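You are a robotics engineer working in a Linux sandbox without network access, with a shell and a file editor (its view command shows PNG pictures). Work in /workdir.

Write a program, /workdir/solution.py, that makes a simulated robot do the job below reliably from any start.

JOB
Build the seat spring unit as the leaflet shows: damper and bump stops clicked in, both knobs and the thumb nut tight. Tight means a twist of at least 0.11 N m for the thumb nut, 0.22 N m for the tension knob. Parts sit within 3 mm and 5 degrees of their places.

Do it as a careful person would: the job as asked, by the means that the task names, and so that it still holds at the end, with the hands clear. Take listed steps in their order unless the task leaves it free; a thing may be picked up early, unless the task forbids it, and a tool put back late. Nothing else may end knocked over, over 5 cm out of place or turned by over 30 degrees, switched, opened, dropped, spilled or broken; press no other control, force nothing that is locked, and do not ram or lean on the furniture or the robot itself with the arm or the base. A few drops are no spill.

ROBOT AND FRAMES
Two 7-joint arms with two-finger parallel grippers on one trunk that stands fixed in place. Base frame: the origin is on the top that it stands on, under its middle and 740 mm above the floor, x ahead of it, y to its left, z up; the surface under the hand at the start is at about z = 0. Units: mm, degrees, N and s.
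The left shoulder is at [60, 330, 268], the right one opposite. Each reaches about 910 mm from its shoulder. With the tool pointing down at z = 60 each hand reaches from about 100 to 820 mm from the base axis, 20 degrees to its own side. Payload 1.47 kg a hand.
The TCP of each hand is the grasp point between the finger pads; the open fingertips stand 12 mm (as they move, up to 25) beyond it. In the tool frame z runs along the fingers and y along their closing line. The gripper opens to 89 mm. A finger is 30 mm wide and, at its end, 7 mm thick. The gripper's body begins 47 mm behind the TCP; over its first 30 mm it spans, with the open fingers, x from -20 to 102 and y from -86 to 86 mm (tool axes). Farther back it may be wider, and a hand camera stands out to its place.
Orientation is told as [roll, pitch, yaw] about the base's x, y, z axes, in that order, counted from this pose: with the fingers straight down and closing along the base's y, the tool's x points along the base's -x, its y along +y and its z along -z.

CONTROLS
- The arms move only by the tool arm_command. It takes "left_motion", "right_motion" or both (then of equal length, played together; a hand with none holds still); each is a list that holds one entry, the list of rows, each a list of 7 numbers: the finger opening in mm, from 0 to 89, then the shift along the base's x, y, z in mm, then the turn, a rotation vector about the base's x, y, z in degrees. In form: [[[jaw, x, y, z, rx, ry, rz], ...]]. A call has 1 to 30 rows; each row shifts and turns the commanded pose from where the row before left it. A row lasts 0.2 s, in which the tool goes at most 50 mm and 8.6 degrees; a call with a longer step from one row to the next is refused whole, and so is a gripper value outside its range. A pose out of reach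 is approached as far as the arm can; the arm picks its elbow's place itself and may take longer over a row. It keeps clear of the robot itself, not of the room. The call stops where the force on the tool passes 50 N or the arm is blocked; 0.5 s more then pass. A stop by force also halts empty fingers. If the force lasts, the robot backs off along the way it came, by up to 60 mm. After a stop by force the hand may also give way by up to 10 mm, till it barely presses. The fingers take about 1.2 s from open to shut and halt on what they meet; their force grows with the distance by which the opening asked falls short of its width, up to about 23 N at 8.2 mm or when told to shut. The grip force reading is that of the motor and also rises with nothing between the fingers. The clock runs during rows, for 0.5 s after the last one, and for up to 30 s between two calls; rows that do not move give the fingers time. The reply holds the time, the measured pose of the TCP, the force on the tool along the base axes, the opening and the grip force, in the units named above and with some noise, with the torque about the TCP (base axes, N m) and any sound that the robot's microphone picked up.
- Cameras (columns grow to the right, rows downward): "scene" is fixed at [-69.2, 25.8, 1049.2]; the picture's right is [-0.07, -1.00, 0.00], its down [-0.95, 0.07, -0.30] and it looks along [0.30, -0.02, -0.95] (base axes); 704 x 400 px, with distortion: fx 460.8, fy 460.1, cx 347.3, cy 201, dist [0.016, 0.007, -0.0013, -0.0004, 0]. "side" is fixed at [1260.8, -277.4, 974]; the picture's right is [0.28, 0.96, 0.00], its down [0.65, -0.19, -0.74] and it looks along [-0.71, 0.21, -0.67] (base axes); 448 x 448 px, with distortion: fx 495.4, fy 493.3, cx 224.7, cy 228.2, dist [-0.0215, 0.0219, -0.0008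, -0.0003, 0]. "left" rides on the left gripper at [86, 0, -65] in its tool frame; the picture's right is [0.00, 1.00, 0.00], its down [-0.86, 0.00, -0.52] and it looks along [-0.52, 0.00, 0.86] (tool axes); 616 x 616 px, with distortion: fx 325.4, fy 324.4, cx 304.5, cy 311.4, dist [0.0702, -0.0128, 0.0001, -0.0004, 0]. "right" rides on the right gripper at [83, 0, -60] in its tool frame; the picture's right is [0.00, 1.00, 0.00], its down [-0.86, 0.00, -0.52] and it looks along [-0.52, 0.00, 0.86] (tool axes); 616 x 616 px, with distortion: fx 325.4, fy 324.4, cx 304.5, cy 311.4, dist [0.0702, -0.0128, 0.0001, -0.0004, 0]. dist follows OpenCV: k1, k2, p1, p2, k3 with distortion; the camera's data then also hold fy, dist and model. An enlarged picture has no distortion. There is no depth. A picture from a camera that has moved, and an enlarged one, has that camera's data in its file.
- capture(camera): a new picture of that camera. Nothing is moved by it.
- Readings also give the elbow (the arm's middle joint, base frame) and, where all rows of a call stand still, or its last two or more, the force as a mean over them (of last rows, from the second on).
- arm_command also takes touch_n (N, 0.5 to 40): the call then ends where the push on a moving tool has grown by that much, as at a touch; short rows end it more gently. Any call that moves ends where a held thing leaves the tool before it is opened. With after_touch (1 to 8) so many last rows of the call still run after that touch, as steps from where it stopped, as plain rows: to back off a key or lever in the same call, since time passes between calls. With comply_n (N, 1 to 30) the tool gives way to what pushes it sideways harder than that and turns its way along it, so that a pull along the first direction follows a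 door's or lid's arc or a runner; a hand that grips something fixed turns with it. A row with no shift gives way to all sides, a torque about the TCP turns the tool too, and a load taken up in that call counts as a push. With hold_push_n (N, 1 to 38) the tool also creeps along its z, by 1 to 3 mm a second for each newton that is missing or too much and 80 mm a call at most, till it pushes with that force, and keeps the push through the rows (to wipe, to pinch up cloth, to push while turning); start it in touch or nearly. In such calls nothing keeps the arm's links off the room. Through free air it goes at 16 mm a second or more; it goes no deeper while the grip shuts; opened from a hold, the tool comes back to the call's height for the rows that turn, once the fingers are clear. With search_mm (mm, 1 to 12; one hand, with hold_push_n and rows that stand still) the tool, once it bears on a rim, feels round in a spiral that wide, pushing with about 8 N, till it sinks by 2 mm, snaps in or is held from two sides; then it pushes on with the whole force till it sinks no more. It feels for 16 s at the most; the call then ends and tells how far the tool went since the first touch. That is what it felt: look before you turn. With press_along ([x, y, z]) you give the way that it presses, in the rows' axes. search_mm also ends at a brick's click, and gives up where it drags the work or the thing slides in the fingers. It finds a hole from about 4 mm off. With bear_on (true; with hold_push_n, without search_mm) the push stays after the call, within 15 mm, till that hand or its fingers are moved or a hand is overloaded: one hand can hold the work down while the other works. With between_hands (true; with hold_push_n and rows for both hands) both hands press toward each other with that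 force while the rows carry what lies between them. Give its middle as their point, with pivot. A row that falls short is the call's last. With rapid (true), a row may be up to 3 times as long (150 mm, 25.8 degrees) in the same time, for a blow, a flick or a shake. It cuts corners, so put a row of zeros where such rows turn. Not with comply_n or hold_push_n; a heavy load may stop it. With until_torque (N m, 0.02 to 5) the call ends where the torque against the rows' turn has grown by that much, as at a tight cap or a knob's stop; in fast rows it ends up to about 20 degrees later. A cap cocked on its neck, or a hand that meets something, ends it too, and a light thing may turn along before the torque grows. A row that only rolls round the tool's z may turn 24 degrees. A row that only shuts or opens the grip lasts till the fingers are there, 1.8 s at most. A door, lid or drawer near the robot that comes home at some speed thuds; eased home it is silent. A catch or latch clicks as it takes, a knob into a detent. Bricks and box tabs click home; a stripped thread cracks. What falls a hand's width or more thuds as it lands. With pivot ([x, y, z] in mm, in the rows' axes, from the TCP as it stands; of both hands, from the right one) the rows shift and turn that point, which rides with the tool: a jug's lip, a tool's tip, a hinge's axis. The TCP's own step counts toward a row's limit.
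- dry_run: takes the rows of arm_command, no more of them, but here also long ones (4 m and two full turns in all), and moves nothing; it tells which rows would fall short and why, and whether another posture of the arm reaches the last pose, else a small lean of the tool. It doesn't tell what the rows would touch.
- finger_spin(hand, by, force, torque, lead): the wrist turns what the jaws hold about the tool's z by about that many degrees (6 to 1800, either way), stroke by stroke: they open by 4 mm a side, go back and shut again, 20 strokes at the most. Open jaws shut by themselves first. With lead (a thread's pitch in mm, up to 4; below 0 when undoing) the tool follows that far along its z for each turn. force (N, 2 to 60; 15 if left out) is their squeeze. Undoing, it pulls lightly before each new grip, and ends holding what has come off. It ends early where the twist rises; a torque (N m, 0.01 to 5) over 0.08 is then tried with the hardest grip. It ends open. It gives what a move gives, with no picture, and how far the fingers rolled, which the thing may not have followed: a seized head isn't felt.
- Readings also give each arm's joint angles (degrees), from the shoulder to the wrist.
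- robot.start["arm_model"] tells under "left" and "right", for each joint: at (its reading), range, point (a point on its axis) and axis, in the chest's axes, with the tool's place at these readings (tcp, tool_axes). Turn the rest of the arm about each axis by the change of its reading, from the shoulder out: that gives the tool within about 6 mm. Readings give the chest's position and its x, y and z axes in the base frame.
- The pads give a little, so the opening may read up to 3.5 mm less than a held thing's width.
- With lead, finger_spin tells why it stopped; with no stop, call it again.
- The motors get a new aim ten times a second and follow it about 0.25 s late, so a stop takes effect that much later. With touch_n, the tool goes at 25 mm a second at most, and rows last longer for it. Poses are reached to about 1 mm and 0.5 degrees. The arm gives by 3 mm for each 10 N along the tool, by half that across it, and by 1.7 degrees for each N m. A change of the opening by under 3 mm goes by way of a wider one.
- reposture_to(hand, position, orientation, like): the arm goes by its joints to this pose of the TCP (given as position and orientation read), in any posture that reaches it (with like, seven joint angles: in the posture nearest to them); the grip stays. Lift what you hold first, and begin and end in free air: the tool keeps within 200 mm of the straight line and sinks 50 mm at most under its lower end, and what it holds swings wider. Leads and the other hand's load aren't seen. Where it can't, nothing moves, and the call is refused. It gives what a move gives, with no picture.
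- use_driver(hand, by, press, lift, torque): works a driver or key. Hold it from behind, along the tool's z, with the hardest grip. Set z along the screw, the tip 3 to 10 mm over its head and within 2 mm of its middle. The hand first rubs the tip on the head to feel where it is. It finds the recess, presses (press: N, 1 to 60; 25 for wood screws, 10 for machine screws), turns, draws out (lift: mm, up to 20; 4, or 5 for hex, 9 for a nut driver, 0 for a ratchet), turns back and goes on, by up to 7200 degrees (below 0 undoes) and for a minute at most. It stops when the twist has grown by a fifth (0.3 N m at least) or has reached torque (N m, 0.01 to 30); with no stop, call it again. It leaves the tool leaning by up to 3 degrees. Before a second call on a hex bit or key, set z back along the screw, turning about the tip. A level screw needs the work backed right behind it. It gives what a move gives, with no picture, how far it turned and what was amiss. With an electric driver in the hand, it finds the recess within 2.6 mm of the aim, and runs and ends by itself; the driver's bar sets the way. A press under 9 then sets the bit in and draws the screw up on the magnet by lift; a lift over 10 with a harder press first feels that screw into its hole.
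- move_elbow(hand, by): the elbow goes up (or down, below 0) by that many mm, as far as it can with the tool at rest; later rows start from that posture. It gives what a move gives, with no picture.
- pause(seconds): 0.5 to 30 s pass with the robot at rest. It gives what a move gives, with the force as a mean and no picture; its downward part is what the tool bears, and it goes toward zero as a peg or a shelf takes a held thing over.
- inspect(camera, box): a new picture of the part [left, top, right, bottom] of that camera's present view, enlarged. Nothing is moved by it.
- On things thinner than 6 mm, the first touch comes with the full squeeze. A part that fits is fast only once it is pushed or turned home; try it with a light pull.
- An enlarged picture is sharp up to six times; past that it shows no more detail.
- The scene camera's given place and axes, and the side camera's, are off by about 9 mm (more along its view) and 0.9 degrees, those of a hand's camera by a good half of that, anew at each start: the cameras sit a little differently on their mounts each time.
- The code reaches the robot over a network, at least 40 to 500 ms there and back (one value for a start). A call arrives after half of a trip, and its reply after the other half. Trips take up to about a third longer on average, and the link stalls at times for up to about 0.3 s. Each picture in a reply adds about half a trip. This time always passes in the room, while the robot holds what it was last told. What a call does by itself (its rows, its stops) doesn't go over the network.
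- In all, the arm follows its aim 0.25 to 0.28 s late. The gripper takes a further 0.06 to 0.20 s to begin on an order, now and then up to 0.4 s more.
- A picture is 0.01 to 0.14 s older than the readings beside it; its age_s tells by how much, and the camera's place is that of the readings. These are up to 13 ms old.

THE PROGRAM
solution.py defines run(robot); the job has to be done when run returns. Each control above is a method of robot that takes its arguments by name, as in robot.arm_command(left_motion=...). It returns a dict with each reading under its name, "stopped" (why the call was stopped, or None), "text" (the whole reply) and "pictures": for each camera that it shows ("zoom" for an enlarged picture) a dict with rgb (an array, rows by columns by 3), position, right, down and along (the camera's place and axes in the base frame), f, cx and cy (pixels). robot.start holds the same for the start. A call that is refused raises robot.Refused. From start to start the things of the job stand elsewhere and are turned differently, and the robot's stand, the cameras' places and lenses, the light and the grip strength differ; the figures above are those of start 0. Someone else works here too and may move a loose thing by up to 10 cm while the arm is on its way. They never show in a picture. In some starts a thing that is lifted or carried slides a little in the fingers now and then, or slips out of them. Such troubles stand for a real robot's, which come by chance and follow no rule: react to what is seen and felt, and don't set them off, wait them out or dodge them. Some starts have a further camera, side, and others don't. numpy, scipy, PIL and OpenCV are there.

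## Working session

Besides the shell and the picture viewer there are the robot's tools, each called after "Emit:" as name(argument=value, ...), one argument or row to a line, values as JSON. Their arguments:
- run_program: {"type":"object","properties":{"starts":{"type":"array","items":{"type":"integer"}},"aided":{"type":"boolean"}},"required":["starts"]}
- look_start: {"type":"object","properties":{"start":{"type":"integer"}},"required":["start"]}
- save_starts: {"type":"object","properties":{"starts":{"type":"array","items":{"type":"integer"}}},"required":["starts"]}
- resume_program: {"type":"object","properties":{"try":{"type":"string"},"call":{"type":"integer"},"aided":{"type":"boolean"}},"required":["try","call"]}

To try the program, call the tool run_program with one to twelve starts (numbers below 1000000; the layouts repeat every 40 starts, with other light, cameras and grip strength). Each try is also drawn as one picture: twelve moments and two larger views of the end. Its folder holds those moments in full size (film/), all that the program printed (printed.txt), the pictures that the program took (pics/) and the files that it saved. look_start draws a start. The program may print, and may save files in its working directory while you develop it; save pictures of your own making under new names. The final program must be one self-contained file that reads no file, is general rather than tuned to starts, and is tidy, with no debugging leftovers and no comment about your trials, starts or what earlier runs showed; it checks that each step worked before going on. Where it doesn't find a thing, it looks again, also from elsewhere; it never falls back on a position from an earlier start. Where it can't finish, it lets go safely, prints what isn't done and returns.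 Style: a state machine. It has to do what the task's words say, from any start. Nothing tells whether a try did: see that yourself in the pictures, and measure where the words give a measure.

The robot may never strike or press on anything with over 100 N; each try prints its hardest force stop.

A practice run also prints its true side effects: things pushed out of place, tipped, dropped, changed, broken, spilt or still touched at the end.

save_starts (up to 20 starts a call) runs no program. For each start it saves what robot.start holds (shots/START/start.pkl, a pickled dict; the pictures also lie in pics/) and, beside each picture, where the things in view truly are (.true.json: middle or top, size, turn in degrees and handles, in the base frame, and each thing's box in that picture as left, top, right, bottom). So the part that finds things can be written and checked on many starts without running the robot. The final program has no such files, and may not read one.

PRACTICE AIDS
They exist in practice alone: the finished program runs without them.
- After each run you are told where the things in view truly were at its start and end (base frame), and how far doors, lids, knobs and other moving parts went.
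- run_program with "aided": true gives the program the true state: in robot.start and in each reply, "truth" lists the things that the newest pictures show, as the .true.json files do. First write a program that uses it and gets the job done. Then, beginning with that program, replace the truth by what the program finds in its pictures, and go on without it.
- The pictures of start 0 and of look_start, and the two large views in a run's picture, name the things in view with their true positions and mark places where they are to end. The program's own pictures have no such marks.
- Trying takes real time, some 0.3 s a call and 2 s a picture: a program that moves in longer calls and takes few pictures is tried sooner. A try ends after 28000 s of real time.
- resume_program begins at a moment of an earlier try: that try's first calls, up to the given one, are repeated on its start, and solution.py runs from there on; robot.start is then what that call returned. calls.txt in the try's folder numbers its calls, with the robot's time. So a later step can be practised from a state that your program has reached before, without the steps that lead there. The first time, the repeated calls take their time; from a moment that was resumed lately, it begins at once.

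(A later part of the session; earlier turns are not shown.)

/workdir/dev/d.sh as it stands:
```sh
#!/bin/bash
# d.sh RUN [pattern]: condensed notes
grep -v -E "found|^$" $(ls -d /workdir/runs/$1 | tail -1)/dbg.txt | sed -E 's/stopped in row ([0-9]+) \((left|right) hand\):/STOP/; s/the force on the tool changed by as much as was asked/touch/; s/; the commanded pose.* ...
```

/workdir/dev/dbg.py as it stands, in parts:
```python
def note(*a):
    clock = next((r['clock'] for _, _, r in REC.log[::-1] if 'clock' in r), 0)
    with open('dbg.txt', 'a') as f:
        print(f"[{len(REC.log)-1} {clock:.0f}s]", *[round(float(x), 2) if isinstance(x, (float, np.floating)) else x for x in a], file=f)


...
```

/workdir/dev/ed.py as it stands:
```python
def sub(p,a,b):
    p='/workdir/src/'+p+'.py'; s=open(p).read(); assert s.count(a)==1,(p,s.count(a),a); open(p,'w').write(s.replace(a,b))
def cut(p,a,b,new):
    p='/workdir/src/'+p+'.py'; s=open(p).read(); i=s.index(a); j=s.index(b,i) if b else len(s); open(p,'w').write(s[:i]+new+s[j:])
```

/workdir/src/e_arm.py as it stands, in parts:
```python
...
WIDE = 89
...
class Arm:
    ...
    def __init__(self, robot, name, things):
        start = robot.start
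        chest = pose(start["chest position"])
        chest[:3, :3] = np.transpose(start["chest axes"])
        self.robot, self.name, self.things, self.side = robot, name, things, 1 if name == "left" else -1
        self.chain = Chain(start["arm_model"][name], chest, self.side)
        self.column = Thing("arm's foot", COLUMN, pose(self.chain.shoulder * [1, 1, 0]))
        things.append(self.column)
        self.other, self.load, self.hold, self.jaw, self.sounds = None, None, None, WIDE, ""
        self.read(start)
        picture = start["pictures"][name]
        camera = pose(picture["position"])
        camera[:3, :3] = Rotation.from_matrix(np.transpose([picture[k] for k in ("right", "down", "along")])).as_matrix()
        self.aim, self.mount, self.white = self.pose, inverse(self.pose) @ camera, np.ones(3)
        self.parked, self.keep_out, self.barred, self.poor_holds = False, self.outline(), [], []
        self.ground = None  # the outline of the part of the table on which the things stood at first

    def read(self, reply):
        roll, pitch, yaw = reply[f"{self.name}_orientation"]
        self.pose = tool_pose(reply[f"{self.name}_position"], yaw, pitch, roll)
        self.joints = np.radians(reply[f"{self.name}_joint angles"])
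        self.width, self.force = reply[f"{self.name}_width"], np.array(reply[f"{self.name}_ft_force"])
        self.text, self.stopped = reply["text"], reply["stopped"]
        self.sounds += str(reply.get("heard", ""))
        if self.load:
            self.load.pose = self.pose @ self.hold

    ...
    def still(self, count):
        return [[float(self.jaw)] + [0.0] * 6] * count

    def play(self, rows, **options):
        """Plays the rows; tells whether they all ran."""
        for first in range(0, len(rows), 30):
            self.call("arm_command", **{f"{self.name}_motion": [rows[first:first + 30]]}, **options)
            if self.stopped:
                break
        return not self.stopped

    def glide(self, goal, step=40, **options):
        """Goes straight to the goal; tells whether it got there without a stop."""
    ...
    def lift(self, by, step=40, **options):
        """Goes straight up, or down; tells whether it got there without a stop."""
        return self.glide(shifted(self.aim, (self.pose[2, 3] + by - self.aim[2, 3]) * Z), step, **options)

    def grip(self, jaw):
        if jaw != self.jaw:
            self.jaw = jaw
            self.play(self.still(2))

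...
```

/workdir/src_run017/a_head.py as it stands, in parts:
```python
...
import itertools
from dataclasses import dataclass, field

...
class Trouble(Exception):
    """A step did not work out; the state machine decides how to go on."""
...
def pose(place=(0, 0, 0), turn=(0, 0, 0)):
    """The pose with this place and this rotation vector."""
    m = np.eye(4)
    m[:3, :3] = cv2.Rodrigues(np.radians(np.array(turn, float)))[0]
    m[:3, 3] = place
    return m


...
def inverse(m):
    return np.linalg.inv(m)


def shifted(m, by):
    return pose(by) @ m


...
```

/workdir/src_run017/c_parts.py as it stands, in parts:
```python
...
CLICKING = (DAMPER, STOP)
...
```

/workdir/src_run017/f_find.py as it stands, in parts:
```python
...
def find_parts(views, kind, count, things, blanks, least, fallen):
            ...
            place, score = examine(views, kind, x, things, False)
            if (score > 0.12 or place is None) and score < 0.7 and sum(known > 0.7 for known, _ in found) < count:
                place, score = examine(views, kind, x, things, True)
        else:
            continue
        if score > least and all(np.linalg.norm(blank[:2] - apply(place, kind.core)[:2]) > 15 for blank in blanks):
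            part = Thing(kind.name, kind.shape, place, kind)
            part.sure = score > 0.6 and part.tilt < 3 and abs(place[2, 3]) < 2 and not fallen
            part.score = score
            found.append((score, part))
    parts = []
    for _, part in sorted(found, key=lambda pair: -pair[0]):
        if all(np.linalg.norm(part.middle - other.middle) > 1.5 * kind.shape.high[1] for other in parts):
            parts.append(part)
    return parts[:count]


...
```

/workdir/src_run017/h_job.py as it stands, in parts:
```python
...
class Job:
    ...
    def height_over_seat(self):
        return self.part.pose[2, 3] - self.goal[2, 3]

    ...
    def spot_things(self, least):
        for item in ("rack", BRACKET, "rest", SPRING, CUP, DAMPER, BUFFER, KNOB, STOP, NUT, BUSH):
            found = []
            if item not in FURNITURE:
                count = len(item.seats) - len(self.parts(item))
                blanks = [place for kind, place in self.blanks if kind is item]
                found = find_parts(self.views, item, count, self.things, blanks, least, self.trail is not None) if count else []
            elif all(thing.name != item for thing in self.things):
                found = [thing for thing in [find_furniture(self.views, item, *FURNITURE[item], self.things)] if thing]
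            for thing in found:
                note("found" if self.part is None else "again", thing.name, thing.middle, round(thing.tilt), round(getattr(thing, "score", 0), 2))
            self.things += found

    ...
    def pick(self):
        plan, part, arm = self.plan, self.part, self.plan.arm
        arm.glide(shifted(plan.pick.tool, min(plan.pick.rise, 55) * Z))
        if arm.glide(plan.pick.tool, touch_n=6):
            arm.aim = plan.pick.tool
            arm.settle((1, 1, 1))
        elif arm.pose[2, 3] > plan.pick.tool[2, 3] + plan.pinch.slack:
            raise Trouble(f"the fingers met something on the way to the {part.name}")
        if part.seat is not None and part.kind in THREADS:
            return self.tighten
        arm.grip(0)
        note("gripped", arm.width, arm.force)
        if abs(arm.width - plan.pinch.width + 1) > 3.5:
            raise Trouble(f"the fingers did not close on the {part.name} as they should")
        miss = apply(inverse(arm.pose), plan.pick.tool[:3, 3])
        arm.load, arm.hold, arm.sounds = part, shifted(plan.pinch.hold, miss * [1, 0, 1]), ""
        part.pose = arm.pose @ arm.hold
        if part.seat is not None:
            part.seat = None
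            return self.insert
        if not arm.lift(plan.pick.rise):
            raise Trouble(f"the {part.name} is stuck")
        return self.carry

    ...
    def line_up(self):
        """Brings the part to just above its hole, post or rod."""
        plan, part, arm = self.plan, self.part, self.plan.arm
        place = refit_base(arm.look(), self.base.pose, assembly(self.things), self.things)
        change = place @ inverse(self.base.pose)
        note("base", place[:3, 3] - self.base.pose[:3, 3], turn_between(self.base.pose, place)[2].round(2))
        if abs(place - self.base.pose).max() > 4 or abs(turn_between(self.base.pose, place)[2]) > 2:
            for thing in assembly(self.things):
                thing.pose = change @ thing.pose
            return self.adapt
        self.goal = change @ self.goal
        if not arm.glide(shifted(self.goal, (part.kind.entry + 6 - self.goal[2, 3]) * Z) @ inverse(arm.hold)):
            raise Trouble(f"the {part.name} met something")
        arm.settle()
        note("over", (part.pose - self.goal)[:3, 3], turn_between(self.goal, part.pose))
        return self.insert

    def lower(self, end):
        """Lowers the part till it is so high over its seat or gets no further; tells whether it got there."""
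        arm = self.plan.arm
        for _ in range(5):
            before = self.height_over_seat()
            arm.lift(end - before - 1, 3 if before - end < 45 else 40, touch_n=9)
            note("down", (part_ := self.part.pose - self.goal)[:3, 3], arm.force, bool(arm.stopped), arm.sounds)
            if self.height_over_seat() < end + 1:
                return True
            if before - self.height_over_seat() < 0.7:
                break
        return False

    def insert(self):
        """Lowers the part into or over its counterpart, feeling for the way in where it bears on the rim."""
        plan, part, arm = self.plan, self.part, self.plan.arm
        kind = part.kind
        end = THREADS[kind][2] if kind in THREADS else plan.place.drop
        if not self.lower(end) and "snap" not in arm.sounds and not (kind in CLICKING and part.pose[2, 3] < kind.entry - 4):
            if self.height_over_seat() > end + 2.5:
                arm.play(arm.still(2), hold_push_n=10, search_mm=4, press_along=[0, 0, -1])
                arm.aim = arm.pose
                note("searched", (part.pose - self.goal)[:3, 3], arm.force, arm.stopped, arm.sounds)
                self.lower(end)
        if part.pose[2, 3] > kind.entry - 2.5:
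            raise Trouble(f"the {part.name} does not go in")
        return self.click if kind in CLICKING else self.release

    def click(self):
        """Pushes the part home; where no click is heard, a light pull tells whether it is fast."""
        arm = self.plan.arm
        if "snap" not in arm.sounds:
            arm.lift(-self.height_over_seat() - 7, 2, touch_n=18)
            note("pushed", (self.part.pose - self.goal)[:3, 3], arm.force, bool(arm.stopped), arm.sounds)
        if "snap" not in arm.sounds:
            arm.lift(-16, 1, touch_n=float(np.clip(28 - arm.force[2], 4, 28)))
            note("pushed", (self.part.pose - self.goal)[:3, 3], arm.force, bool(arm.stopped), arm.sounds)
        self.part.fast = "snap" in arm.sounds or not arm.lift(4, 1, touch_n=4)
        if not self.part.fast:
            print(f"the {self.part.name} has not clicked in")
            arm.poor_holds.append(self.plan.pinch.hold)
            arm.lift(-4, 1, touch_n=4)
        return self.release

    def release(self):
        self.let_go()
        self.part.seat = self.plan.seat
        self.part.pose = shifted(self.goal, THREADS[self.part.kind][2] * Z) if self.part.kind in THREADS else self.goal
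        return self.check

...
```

```bash
cd /workdir; python - <<'E'
exec(open('dev/ed.py').read())
sub('e_arm','''self.other, self.load, self.hold, self.jaw, self.sounds = None, None, None, WIDE, ""''','''self.other, self.load, self.hold, self.jaw, self.clicked = None, None, None, WIDE, False''')
sub('e_arm','''        self.sounds += str(reply.get("heard", ""))
''','''        heard = str(reply.get("heard"))
        self.clicked = (self.clicked or "snap" in heard) and "pop" not in heard
''')
sub('h_job','''arm.load, arm.hold, arm.sounds = part, shifted(plan.pinch.hold, miss * [1, 0, 1]), ""''','''arm.load, arm.hold, arm.clicked = part, shifted(plan.pinch.hold, miss * [1, 0, 1]), False''')
sub('h_job','''note("down", (part_ := self.part.pose - self.goal)[:3, 3], arm.force, bool(arm.stopped), arm.sounds)''','''note("down", (self.part.pose - self.goal)[:3, 3], arm.force, bool(arm.stopped), arm.clicked)''')
sub('h_job','''        if not self.lower(end) and "snap" not in arm.sounds and not (kind in CLICKING and part.pose[2, 3] < kind.entry - 4):
            if self.height_over_seat() > end + 2.5:
                arm.play(arm.still(2), hold_push_n=10, search_mm=4, press_along=[0, 0, -1])
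                arm.aim = arm.pose
                note("searched", (part.pose - self.goal)[:3, 3], arm.force, arm.stopped, arm.sounds)
                self.lower(end)
''','''        self.lower(end)
        at_catch = kind in CLICKING and (arm.clicked or part.pose[2, 3] < kind.entry - 4)
        if self.height_over_seat() > end + 2.5 and not at_catch:
            arm.play(arm.still(2), hold_push_n=10, search_mm=4, press_along=[0, 0, -1])
            arm.aim = arm.pose
            note("searched", (part.pose - self.goal)[:3, 3], arm.force, arm.stopped, arm.clicked)
            self.lower(end)
''')
cut('h_job','''    def lower(self, end):''','''    def insert(self):''','''    def lower(self, end):
        """Lowers the part till it is so high over its seat or gets no further."""
        arm = self.plan.arm
        for _ in range(5):
            before = self.height_over_seat()
            arm.lift(end - before - 1, 3 if before - end < 45 else 40, touch_n=9)
            note("down", (self.part.pose - self.goal)[:3, 3], arm.force, bool(arm.stopped), arm.clicked)
            if not end + 1 <= self.height_over_seat() <= before - 0.7:
                break

''')
cut('h_job','''    def click(self):''','''    def release(self):''','''    def resists_pull(self):
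        arm = self.plan.arm
        arm.lift(0)
        return not arm.lift(4, 1, touch_n=4)

    def click(self):
        """Pushes the part home; where no click is heard, a light pull tells whether it is fast."""
        part, arm = self.part, self.plan.arm
        part.fast = arm.clicked or self.plan.regrip and self.height_over_seat() < 1 and self.resists_pull()
        if not part.fast:
            arm.lift(-self.height_over_seat() - 7, 2, touch_n=18)
            note("pushed", (part.pose - self.goal)[:3, 3], arm.force, bool(arm.stopped), arm.clicked)
            if not arm.clicked:
                arm.lift(-16, 1, touch_n=float(np.clip(28 - arm.force[2], 4, 28)))
                note("pushed", (part.pose - self.goal)[:3, 3], arm.force, bool(arm.stopped), arm.clicked)
            part.fast = arm.clicked or self.resists_pull()
        if not part.fast:
            print(f"the {part.name} has not clicked in")
            arm.poor_holds.append(self.plan.pinch.hold)
            arm.lift(-4, 1, touch_n=4)
        return self.release

''')
sub('h_job','''        if not arm.glide(shifted(self.goal, (part.kind.entry + 6 - self.goal[2, 3]) * Z) @ inverse(arm.hold)):
            raise Trouble(f"the {part.name} met something")
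''','''        over = shifted(self.goal, (part.kind.entry + 6 - self.goal[2, 3]) * Z) @ inverse(arm.hold)
        if arm.pose[2, 3] > over[2, 3] + 35:
            arm.glide(shifted(over, 25 * Z))
        if not arm.glide(over, touch_n=9):
            raise Trouble(f"the {part.name} met something")
''')
E
grep -n "regrip" src/*.py; grep -h "has not clicked" runs/01[5-7]*/printed.txt | sort | uniq -c; for r in 017_start21 017_start16; do dev/d.sh $r | grep -E "plan|pushed|down|check|over |TROUBLE" | head -32; done
```

```text
src/g_plan.py:215:def plan_regrip(arms, part):
src/h_job.py:234:            plans = [(plan_regrip(self.arms, begun[0]), begun[0])]
src/h_job.py:401:        part.fast = arm.clicked or self.plan.regrip and self.height_over_seat() < 1 and self.resists_pull()
      5 the bump stop has not clicked in
[60 123s] plan damper right 0 2.2 lean 0 drop 0
[79 187s] over [0.6 -0.1 21.3] [0. -0.1 -0.2]
[80 190s] down [0.7 0.3 1.8] [-0.5 -0.7 4.4] False 
[81 191s] down [0.7 0.4 1.8] [-0.5 -0.8 3.5] False 
[82 192s] pushed [0.2 0. 0.9] [-7. -5.5 15.8] False snap
[85 196s] check [0.3 0. 0.3] 0.96
[85 196s] plan bump stop right 48 1.1 lean 0 drop 0
[100 250s] over [-0.4 -0.5 15.4] [0.1 -0. -0.1]
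[101 252s] down [-0.4 -1. 0.] [0.6 0.5 -2.6] True snap
[104 255s] check [0. -0.1 -0.3] 0.9
[104 255s] plan bump stop right -48 10.1 lean 38 drop 0
[119 307s] over [0.6 -0.7 15.9] [0.1 -0.1 -0.]
[120 309s] down [-0.5 -0.3 0.7] [-1.5 -0.7 5.7] False 
[121 311s] pushed [-0.3 -0.4 1.1] [-1.1 0.3 3.2] True 
[122 314s] pushed [-0.6 -0.3 0.7] [-0.7 0.2 1.4] True 
[127 320s] check [0.2 0. 1.2] 0.87
[127 320s] plan bump stop right -48 0.9 lean 0 drop 0
[134 334s] down [-0.3 -0.1 -0.2] [-3.2 -1.1 4.] False 
[135 336s] pushed [-0.7 -0.4 -1.1] [-7.4 -3.9 11.6] False snap
[138 339s] check [-1.1 0.3 -0.2] 0.96
[138 339s] plan spring cup left 100 3.8 lean 0 drop 48
[154 373s] over [-0.3 -0.1 121.9] [0.2 0.1 0.1]
[155 377s] down [-0.4 -0.4 46.3] [2. 3.9 0.9] False 
[158 380s] check [-0. 0.2 0.1] 0.98
[158 380s] plan spring cup left -100 6.4 lean 38 drop 0
[173 406s] over [0.4 0.7 122.3] [0. -0.3 -0.2]
[174 412s] down [-0.3 0.8 0.3] [-0.5 -5.3 0.] False 
[177 416s] check [-0.5 0.9 -0.5] 0.97
[177 416s] plan spring left 100 0.8 lean 0 drop 0
[191 438s] over [0.2 0.1 116.5] [-0.2 -0. 0.2]
[192 444s] down [1. -1.4 0.3] [-2.4 0.3 2.3] False 
[195 447s] check [0.8 -0.7 -0.4] 0.95
[53 114s] plan damper right 0 2.2 lean 0 drop 0
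[70 175s] over [-0.5 -0.1 19.4] [0. -0. -0.2]
[71 178s] down [0.3 0.3 1.1] [-0.1 -1. 2.7] False 
[72 179s] down [0.5 0.4 1.1] [0. -0.1 1.7] False 
[73 181s] pushed [0.2 0.3 0.3] [-5.6 -4.2 11.9] False snap
[76 185s] check [0.5 0. 0.2] 0.95
[76 185s] plan bump stop right 48 0.9 lean 0 drop 0
[88 208s] over [-0.2 -0.3 15.2] [-0.1 -0.2 -0.2]
[89 211s] down [0.1 -0. 1.1] [-2.1 -0.9 2.6] False 
[90 212s] down [-0.3 -0.2 0.6] [-2.2 0.4 3.7] False snap
[93 215s] check [-0.4 -0.5 -0.4] 0.9
[93 215s] plan bump stop right -48 1.9 lean 8 drop 0
[106 237s] over [-0.5 0.3 14.4] [-0.6 0.1 0.3]
[107 239s] down [-1.1 0.5 12.8] [-0.4 3.8 0.8] True 
[108 240s] down [-1.3 0.3 12.5] [0.9 2.2 -1.] True 
[110 254s] down [4. 9.5 10.9] [-1.4 -1. 3.3] True 
[110 254s] TROUBLE insert the bump stop does not go in
[116 261s] over [-0.4 0.3 14.8] [-0.4 0.2 0.]
[117 263s] down [-0.4 0.6 12.3] [-0.6 3.5 0.6] True 
[118 264s] down [-0.5 1.4 10.7] [2.5 5.1 -1.1] True 
[119 266s] down [-0.5 1.3 10.3] [-0.8 5.1 0.4] True 
[121 271s] down [0.3 0.4 -0.3] [0. -0.7 -0.4] False 
[122 273s] pushed [-0. -0.2 -0.1] [-8.1 -6.6 15.8] False snap
[125 277s] check [-0. 0.1 -0.9] 0.9
[125 277s] plan spring cup right 100 3.5 lean 0 drop 48
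[141 320s] over [0.3 0.3 121.3] [-0.1 0.1 -0.1]
[142 324s] down [-0.1 -0.2 46.5] [1. 0.7 0.2] False 
[145 327s] check [0.3 0.7 0.2] 0.97
[145 327s] plan spring cup right -100 3.5 lean 0 drop 48
[161 362s] over [-0.1 0.2 121.8] [0. 0.2 0.2]
[162 366s] down [-0.7 -1. 46.9] [0.5 0. -1.3] False 
[165 369s] check [1.1 -0.8 0.1] 0.97
```

```bash
cd /workdir; python - <<'E'
exec(open('dev/ed.py').read())
cut('h_job','''    def resists_pull(self):''','''    def release(self):''','''    def click(self):
        """Pushes the part home; where no click is heard, a light pull tells whether it is fast."""
        part, arm = self.part, self.plan.arm
        if not arm.clicked:
            arm.lift(-self.height_over_seat() - 7, 2, touch_n=18)
            note("pushed", (part.pose - self.goal)[:3, 3], arm.force, bool(arm.stopped), arm.clicked)
        if not arm.clicked:
            arm.lift(-16, 1, touch_n=float(np.clip(28 - arm.force[2], 4, 28)))
            note("pushed 2", (part.pose - self.goal)[:3, 3], arm.force, bool(arm.stopped), arm.clicked)
        part.fast = arm.clicked or arm.feels_hold()
        if not part.fast:
            print(f"the {part.name} has not clicked in")
            arm.poor_holds.append(self.plan.pinch.hold)
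            arm.lift(-4, 1, touch_n=4)
        return self.release

''')
sub('h_job','''            part.seat = None
            return self.insert
''','''            part.seat, part.fast = None, part.kind in CLICKING and arm.feels_hold()
            return self.release if part.fast else self.insert
''')
sub('e_arm','''    def grip(self, jaw):''','''    def feels_hold(self):
        """Whether the load stays where it is against a light pull."""
        return not self.lift(4, 1, touch_n=4)

    def grip(self, jaw):''')
E
for r in runs/01[3-7]*; do grep -E "pushed" $r/dbg.txt 2>/dev/null | sed -E 's/ +/ /g' | awk -v r=$r -F'[[ ]' '{if ($2==p+1) print r, prev, " || ", $0; p=$2; prev=$0}'; done | cut -c6-170
```

```text
013_start13 [126 312s] pushed [ 0.5 -0.3 1.3] [-3.4 -7.1 18.8] False   ||  [127 314s] pushed [ 0.3 -0.3 1.5] [-1. -0.8 2.5] True 
013_start13 [136 326s] pushed [0.6 0.9 1.1] [-4.4 -5.7 17.3] False   ||  [137 328s] pushed [0.5 0.9 1.2] [-0.1 -1.1 2. ] True 
013_start13 [150 351s] pushed [3.3 0.9 0.8] [-5.3 -7.3 17.9] False   ||  [151 353s] pushed [3.2 1. 1. ] [-0.9 -1.2 2.1] True 
013_start13 [160 365s] pushed [ 0.7 -0.2 3.6] [ 0.5 -0.9 0.9] True   ||  [161 368s] pushed [ 0.8 -0.2 3.7] [-0.5 -0.1 1.2] True 
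013_start13 [170 380s] pushed [ 0.3 -0. 3.7] [ 0.4 -0.2 1.4] True   ||  [171 383s] pushed [0.2 0. 3.8] [-0.4 -1.4 1.5] True 
013_start13 [180 395s] pushed [-0.2 0.1 3.7] [0.1 0.2 0.6] True   ||  [181 397s] pushed [-0.2 0.1 3.7] [-1. -0.3 0.4] True 
013_start13 [191 411s] pushed [-0.1 0.2 3.9] [-0.1 -1. 1.5] True   ||  [192 413s] pushed [-0.1 0.3 4. ] [ 0.5 -1.4 0.7] True 
013_start13 [204 430s] pushed [-0.6 0.7 3.7] [-1.4 0.4 1.7] True   ||  [205 432s] pushed [-0.6 0.8 3.8] [-0.7 -0.4 1.2] True 
013_start13 [215 445s] pushed [-0.2 0.5 3.9] [-0.8 0.2 0.6] True   ||  [216 448s] pushed [-0.3 0.5 3.9] [-0.9 0.7 1.5] True 
013_start13 [225 460s] pushed [0.6 0.2 3.8] [-1.5 -0.8 1.1] True   ||  [226 462s] pushed [0.6 0.3 3.8] [-1.5 -0.1 0.5] True 
013_start13 [235 475s] pushed [-0. -0.1 3.9] [-1.4 -0.9 0.4] True   ||  [236 477s] pushed [-0. 0. 3.9] [-0.9 -1.3 0.7] True 
013_start13 [245 489s] pushed [-0.2 0.2 3.8] [0.2 0.6 1.4] True   ||  [246 492s] pushed [-0.1 0.2 3.8] [-0.3 -0.7 1.9] True 
013_start13 [257 506s] pushed [-0.3 0.2 3.7] [-0.4 -0.2 1.2] True   ||  [258 509s] pushed [-0.3 0.2 3.7] [ 0. -0.2 0.6] True 
013_start13 [267 521s] pushed [-0.6 -1. 3.9] [-1.2 -0.3 1.1] True   ||  [268 524s] pushed [-0.6 -1. 3.9] [-0.2 -0.4 1.8] True 
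013_start13 [278 538s] pushed [-0.3 0.4 3.8] [ 0.3 -1.3 1.2] True   ||  [279 540s] pushed [-0.3 0.5 3.8] [ 0.1 -0.2 1.2] True 
013_start13 [290 554s] pushed [-0. 0.4 3.9] [-1. -0.7 0.7] True   ||  [291 557s] pushed [-0.1 0.4 3.9] [-0.2 -1.3 1.2] True 
013_start13 [302 572s] pushed [0.3 0.2 4. ] [-1. -0.2 1.8] True   ||  [303 574s] pushed [0.4 0.4 4.1] [0.1 0. 0.2] True 
013_start13 [313 588s] pushed [0.1 0.3 3.8] [ 1.1 -0.9 1. ] True   ||  [314 590s] pushed [0.1 0.3 3.8] [ 0.2 -2. -0.2] True 
013_start13 [324 604s] pushed [-0.2 -0. 3.8] [-1.3 -0.9 0.8] True   ||  [325 606s] pushed [-0.2 0.1 3.7] [-0.1 -0.6 1.1] True 
013_start13 [334 618s] pushed [-0.1 0.1 3.7] [-0.6 0.3 1.2] True   ||  [335 620s] pushed [-0.4 0.3 3.8] [-1.6 -1.2 1.4] True 
013_start13 [345 634s] pushed [-0. -0.4 3.8] [-0.5 -1.5 1.3] True   ||  [346 636s] pushed [-0.1 -0.2 3.8] [0.3 0.1 1. ] True 
013_start13 [357 651s] pushed [-0. 0.3 3.7] [-0.1 -1.3 0.6] True   ||  [358 654s] pushed [0.1 0.1 3.7] [ 0. -0.3 1.2] True 
013_start13 [368 667s] pushed [-0.3 0.1 3.6] [ 1.7 -0.4 0.7] True   ||  [369 670s] pushed [-0.3 0.1 3.7] [ 0.4 -0.6 1.1] True 
016_start19 [145 380s] pushed [ 1. -0.4 1.2] [-5.5 7.1 16.2] False   ||  [146 383s] pushed [ 0.9 -0.3 1.2] [-1.1 -0.5 2.4] True 
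016_start4 [125 325s] pushed [0.4 0.6 1.4] [-0.9 -0.2 1.5] True   ||  [126 328s] pushed [0.6 0.7 1. ] [-0.4 0. 1.4] True 
016_start5 [123 288s] pushed [0.5 0.1 0.9] [-4.1 -5.6 20.3] False   ||  [124 289s] pushed [0.5 0.2 1.3] [0.7 0.8 1.8] True 
017_start21 [121 311s] pushed [-0.3 -0.4 1.1] [-1.1 0.3 3.2] True   ||  [122 314s] pushed [-0.6 -0.3 0.7] [-0.7 0.2 1.4] True 
017_start23 [133 320s] pushed [ 0.2 0.1 -0.1] [-11.1 -9.4 19.1] False   ||  [134 322s] pushed [ 0.6 0.5 -0.3] [-2.2 -2.4 0.6] True pop
```

```bash
cd /workdir; python - <<'E'
exec(open('dev/ed.py').read())
sub('h_job','''            arm.lift(-self.height_over_seat() - 7, 2, touch_n=18)
''','''            arm.lift(-self.height_over_seat() - 8, 2, touch_n=19)
''')
sub('h_job','''        if not arm.clicked:
            arm.lift(-16, 1, touch_n=float(np.clip(28 - arm.force[2], 4, 28)))
            note("pushed 2", (part.pose - self.goal)[:3, 3], arm.force, bool(arm.stopped), arm.clicked)
''','')
sub('e_arm','''        return not self.lift(4, 1, touch_n=4)''','''        self.lift(0)
        return not self.lift(4, 1, touch_n=4)''')
sub('a_head','from dataclasses import dataclass, field','from dataclasses import dataclass')
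sub('f_find','''            part.score = score
''','''            note("candidate", kind.name, part.middle, round(score, 2))
''')
sub('h_job','''thing.middle, round(thing.tilt), round(getattr(thing, "score", 0), 2))''','''thing.middle, round(thing.tilt))''')
E
grep -n "arm.force\|self.force" src/*.py | grep -v "note(" ; awk 'length>120 && $0 !~ /^ *note\(/ {print FILENAME":"FNR": "length}' src/*.py; grep -n -B1 "note(" src/*.py | grep -E -A1 ":$" | head -20
```

```text
src/e_arm.py:126:        self.width, self.force = reply[f"{self.name}_width"], np.array(reply[f"{self.name}_ft_force"])
src/c_parts.py:63: 125
src/d_view.py:33: 121
src/e_arm.py:88: 124
src/e_arm.py:117: 121
src/e_arm.py:214: 125
src/e_arm.py:263: 129
src/e_arm.py:324: 126
src/e_arm.py:358: 121
src/f_find.py:69: 123
src/f_find.py:82: 131
src/f_find.py:92: 125
src/f_find.py:97: 136
src/f_find.py:118: 125
src/f_find.py:120: 132
src/f_find.py:245: 125
src/f_find.py:258: 122
src/f_find.py:260: 124
src/f_find.py:282: 125
src/f_find.py:367: 121
src/f_find.py:401: 122
src/g_plan.py:6: 128
src/g_plan.py:44: 126
src/g_plan.py:50: 124
src/g_plan.py:87: 123
src/g_plan.py:89: 122
src/g_plan.py:91: 129
src/g_plan.py:268: 131
src/h_job.py:55: 128
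src/h_job.py:101: 128
src/h_job.py:138: 136
src/h_job.py:149: 124
src/h_job.py:173: 128
src/h_job.py:425: 123
src/e_arm.py-320-        except Declined:
src/e_arm.py:321:            note("declined", tool[:3, 3], np.degrees(joints))
--
src/h_job.py-23-            except Exception as trouble:
src/h_job.py:24:                note("TROUBLE", state.__name__, str(trouble)[:150] if isinstance(trouble, Trouble) else _tb.format_exc()[-900:])
--
src/h_job.py-139-            if views and overlap(views, thing.shape, thing.pose, colour, others) < 0.2:
src/h_job.py:140:                note("forgot", thing.name, thing.middle)
--
src/h_job.py-176-            for thing in found:
src/h_job.py:177:                note("found" if self.part is None else "again", thing.name, thing.middle, round(thing.tilt))
--
src/h_job.py-188-        if score < 0.5:
src/h_job.py:189:            note("look_over failed", score)
```

```bash
cd /workdir; awk 'length>120 && $0 !~ /^ *note\(/ {print FILENAME":"FNR": "$0}' src/*.py
```

```text
src/c_parts.py:63:                   Turned([(0, 21.7), (6, 23.2), (0, 23.2)], sides=False)), (52, 90, 180), (12, 22, 39), POSTS, 108, POST_TOP)
src/d_view.py:33:         return ((centres ** 2).sum(1) - 2 * along * (sight @ centres.T) / far + along ** 2 < self.hand[:, 3] ** 2).any(1)
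src/e_arm.py:88:         return np.degrees(np.minimum(joints - self.limits[:, 0], self.limits[:, 1] - joints) * [1, 1, 1, 2, 1, 1, 1]).min(1)
src/e_arm.py:117:         camera[:3, :3] = Rotation.from_matrix(np.transpose([picture[k] for k in ("right", "down", "along")])).as_matrix()
src/e_arm.py:214:             gap = np.minimum(gap, (np.linalg.norm((centres - arm.chain.shoulder)[..., :2], axis=2) - hand[:, 3]).min(1) - 80)
src/e_arm.py:263:         postures, fine = self.chain.solve(np.array([pose(step) for step in steps]) @ self.chain.forward(joints[None])[0], joints)
src/e_arm.py:324:             line = np.array([pose(self.pose[:3, 3] + share * (tool - self.pose)[:3, 3], share * turn_between(self.pose, tool))
src/e_arm.py:358:         return sum(2 * (abs(hold - poor)[:3, :3].max() < 0.2) + (abs(hold - poor).max() < 2) for poor in self.poor_holds)
src/f_find.py:69:         plan, seen = from_above(view, np.clip(brightness - np.median(brightness[view.free()]), -0.6, 0.4), view.free(), 12)
src/f_find.py:82:     slopes = np.vstack([np.c_[np.eye(3, 2), -view.pose[:3, :3]] for view, _ in seen] + [np.c_[np.zeros((3, 2)), 0.15 * np.eye(3)]])
src/f_find.py:92:     x, support = align([view for view, _ in seen], BASE, model, [5, 5, 1, 5, 5, 5, 0.6, 0.6, 0.6], [5, 4, 3, 2, 1.5, 1, 0.7],
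src/f_find.py:97:     colours = np.vstack([np.exp(view.sample(view.project(around)[view.shows(view.project(around)) & ~view.behind_hand(around)], 2)) - 40
src/f_find.py:118:     guesses = [slid(view, BASE, base @ pose(turn=yaw * Z), fixed, reach) for yaw in range(-30, 31, 3) for reach in (25, 110)]
src/f_find.py:120:     place, support = max((fit(guess, [6, 6, 0, 0, 0, 3], [8, 5, 3, 2, 1.2, 0.8]) for guess, _ in guesses), key=lambda pair: pair[1])
src/f_find.py:245:     flat += [Thing("post", POST_END, thing.pose @ pose(x * X)) for thing in flat if thing.shape is BASE for x in (0, *POSTS)]
src/f_find.py:258:     solid = [thing for thing in things if thing.kind or thing.shape is BASE or thing.shape is RACK and kind is not DAMPER]
src/f_find.py:260:     sunk, bearing_gap = (min(clearance(some, points, np.zeros(1), 12)[0], points[..., 2].min()) for some in (solid, things))
src/f_find.py:282:     return max((pair for pair in found if may_rest(kind, pair[0], things, 3)), key=lambda pair: pair[1], default=(None, 0.0))
src/f_find.py:367:     places = [np.array(x) for _, *x in spots(views, kind.shape, kind.colour, screens, yaws, 2 if kind is BRACKET else 7)]
src/f_find.py:401:         x, support = max((x, support), align([view], kind.shape, model, [4, 0.7, 4, 1, 8, 1], [6, 4, 3, 2, 1.2, 0.8, 0.5],
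src/g_plan.py:6: DROPS = {CUP: (0, 12, 24, 30, 36, 42, 48), SPRING: (0, 10, 20)}  # how far above its place a part may be let slide down its post
src/g_plan.py:44:         return self.pinch.cost + self.pick.cost + self.place.cost + 0.3 * self.arm.parked + self.arm.distrust(self.pinch.hold)
src/g_plan.py:50:         (finger_spheres(pinch.width + GAP), 0.8), (finger_spheres(pinch.width + 3), 0.8), (hand_spheres(pinch.width), 2.5)))
src/g_plan.py:87:     leans = [0] + [sense * lean for lean in (4, 8, 16, 24, 30, 38, 45, 52, 60, 70, 90, 120, 135, 150) for sense in (1, -1)]
src/g_plan.py:89:     found = bracket_pinches() if kind is BRACKET else [p for lean in leans for p in round_pinches(kind.band, lean, floor)]
src/g_plan.py:91:         found += [Pinch(pinch.hold, pinch.width, pinch.cost + 3) for lean in leans for pinch in round_pinches(CUP_RIM, lean, -9)]
src/g_plan.py:268:     takers = [arm for arm in arms if any(seat_station(arm, part, plain, on_seat(part.kind, base, seat)) for seat in seats)] or arms
src/h_job.py:55:         found = [(arm, *viewpoint) for arm in self.arms for viewpoint in [arm.viewpoint(point, distance, screens)] if viewpoint]
src/h_job.py:101:             self.things[:] = [thing for thing in self.things if thing.shape is not LEAFLET] + [Thing("leaflet", LEAFLET, place)]
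src/h_job.py:138:             views = [view for view in showing(self.views, np.r_[thing.middle[:2], thing.top], others) if view.worth(thing.middle) > 0.5]
src/h_job.py:149:         points = points[(np.linalg.norm((points[:, None] - centres)[..., :2], axis=2).min(1) < reach) & (points[:, 0] > 20)]
src/h_job.py:173:                 found = find_parts(self.views, item, count, self.things, blanks, least, self.trail is not None) if count else []
src/h_job.py:425:         part.pose = shifted(place, (part.pose - place)[:3, 3] * [1, 1, abs(rise) < (4.5 if kind in (SPRING, KNOB) else 3)])
```

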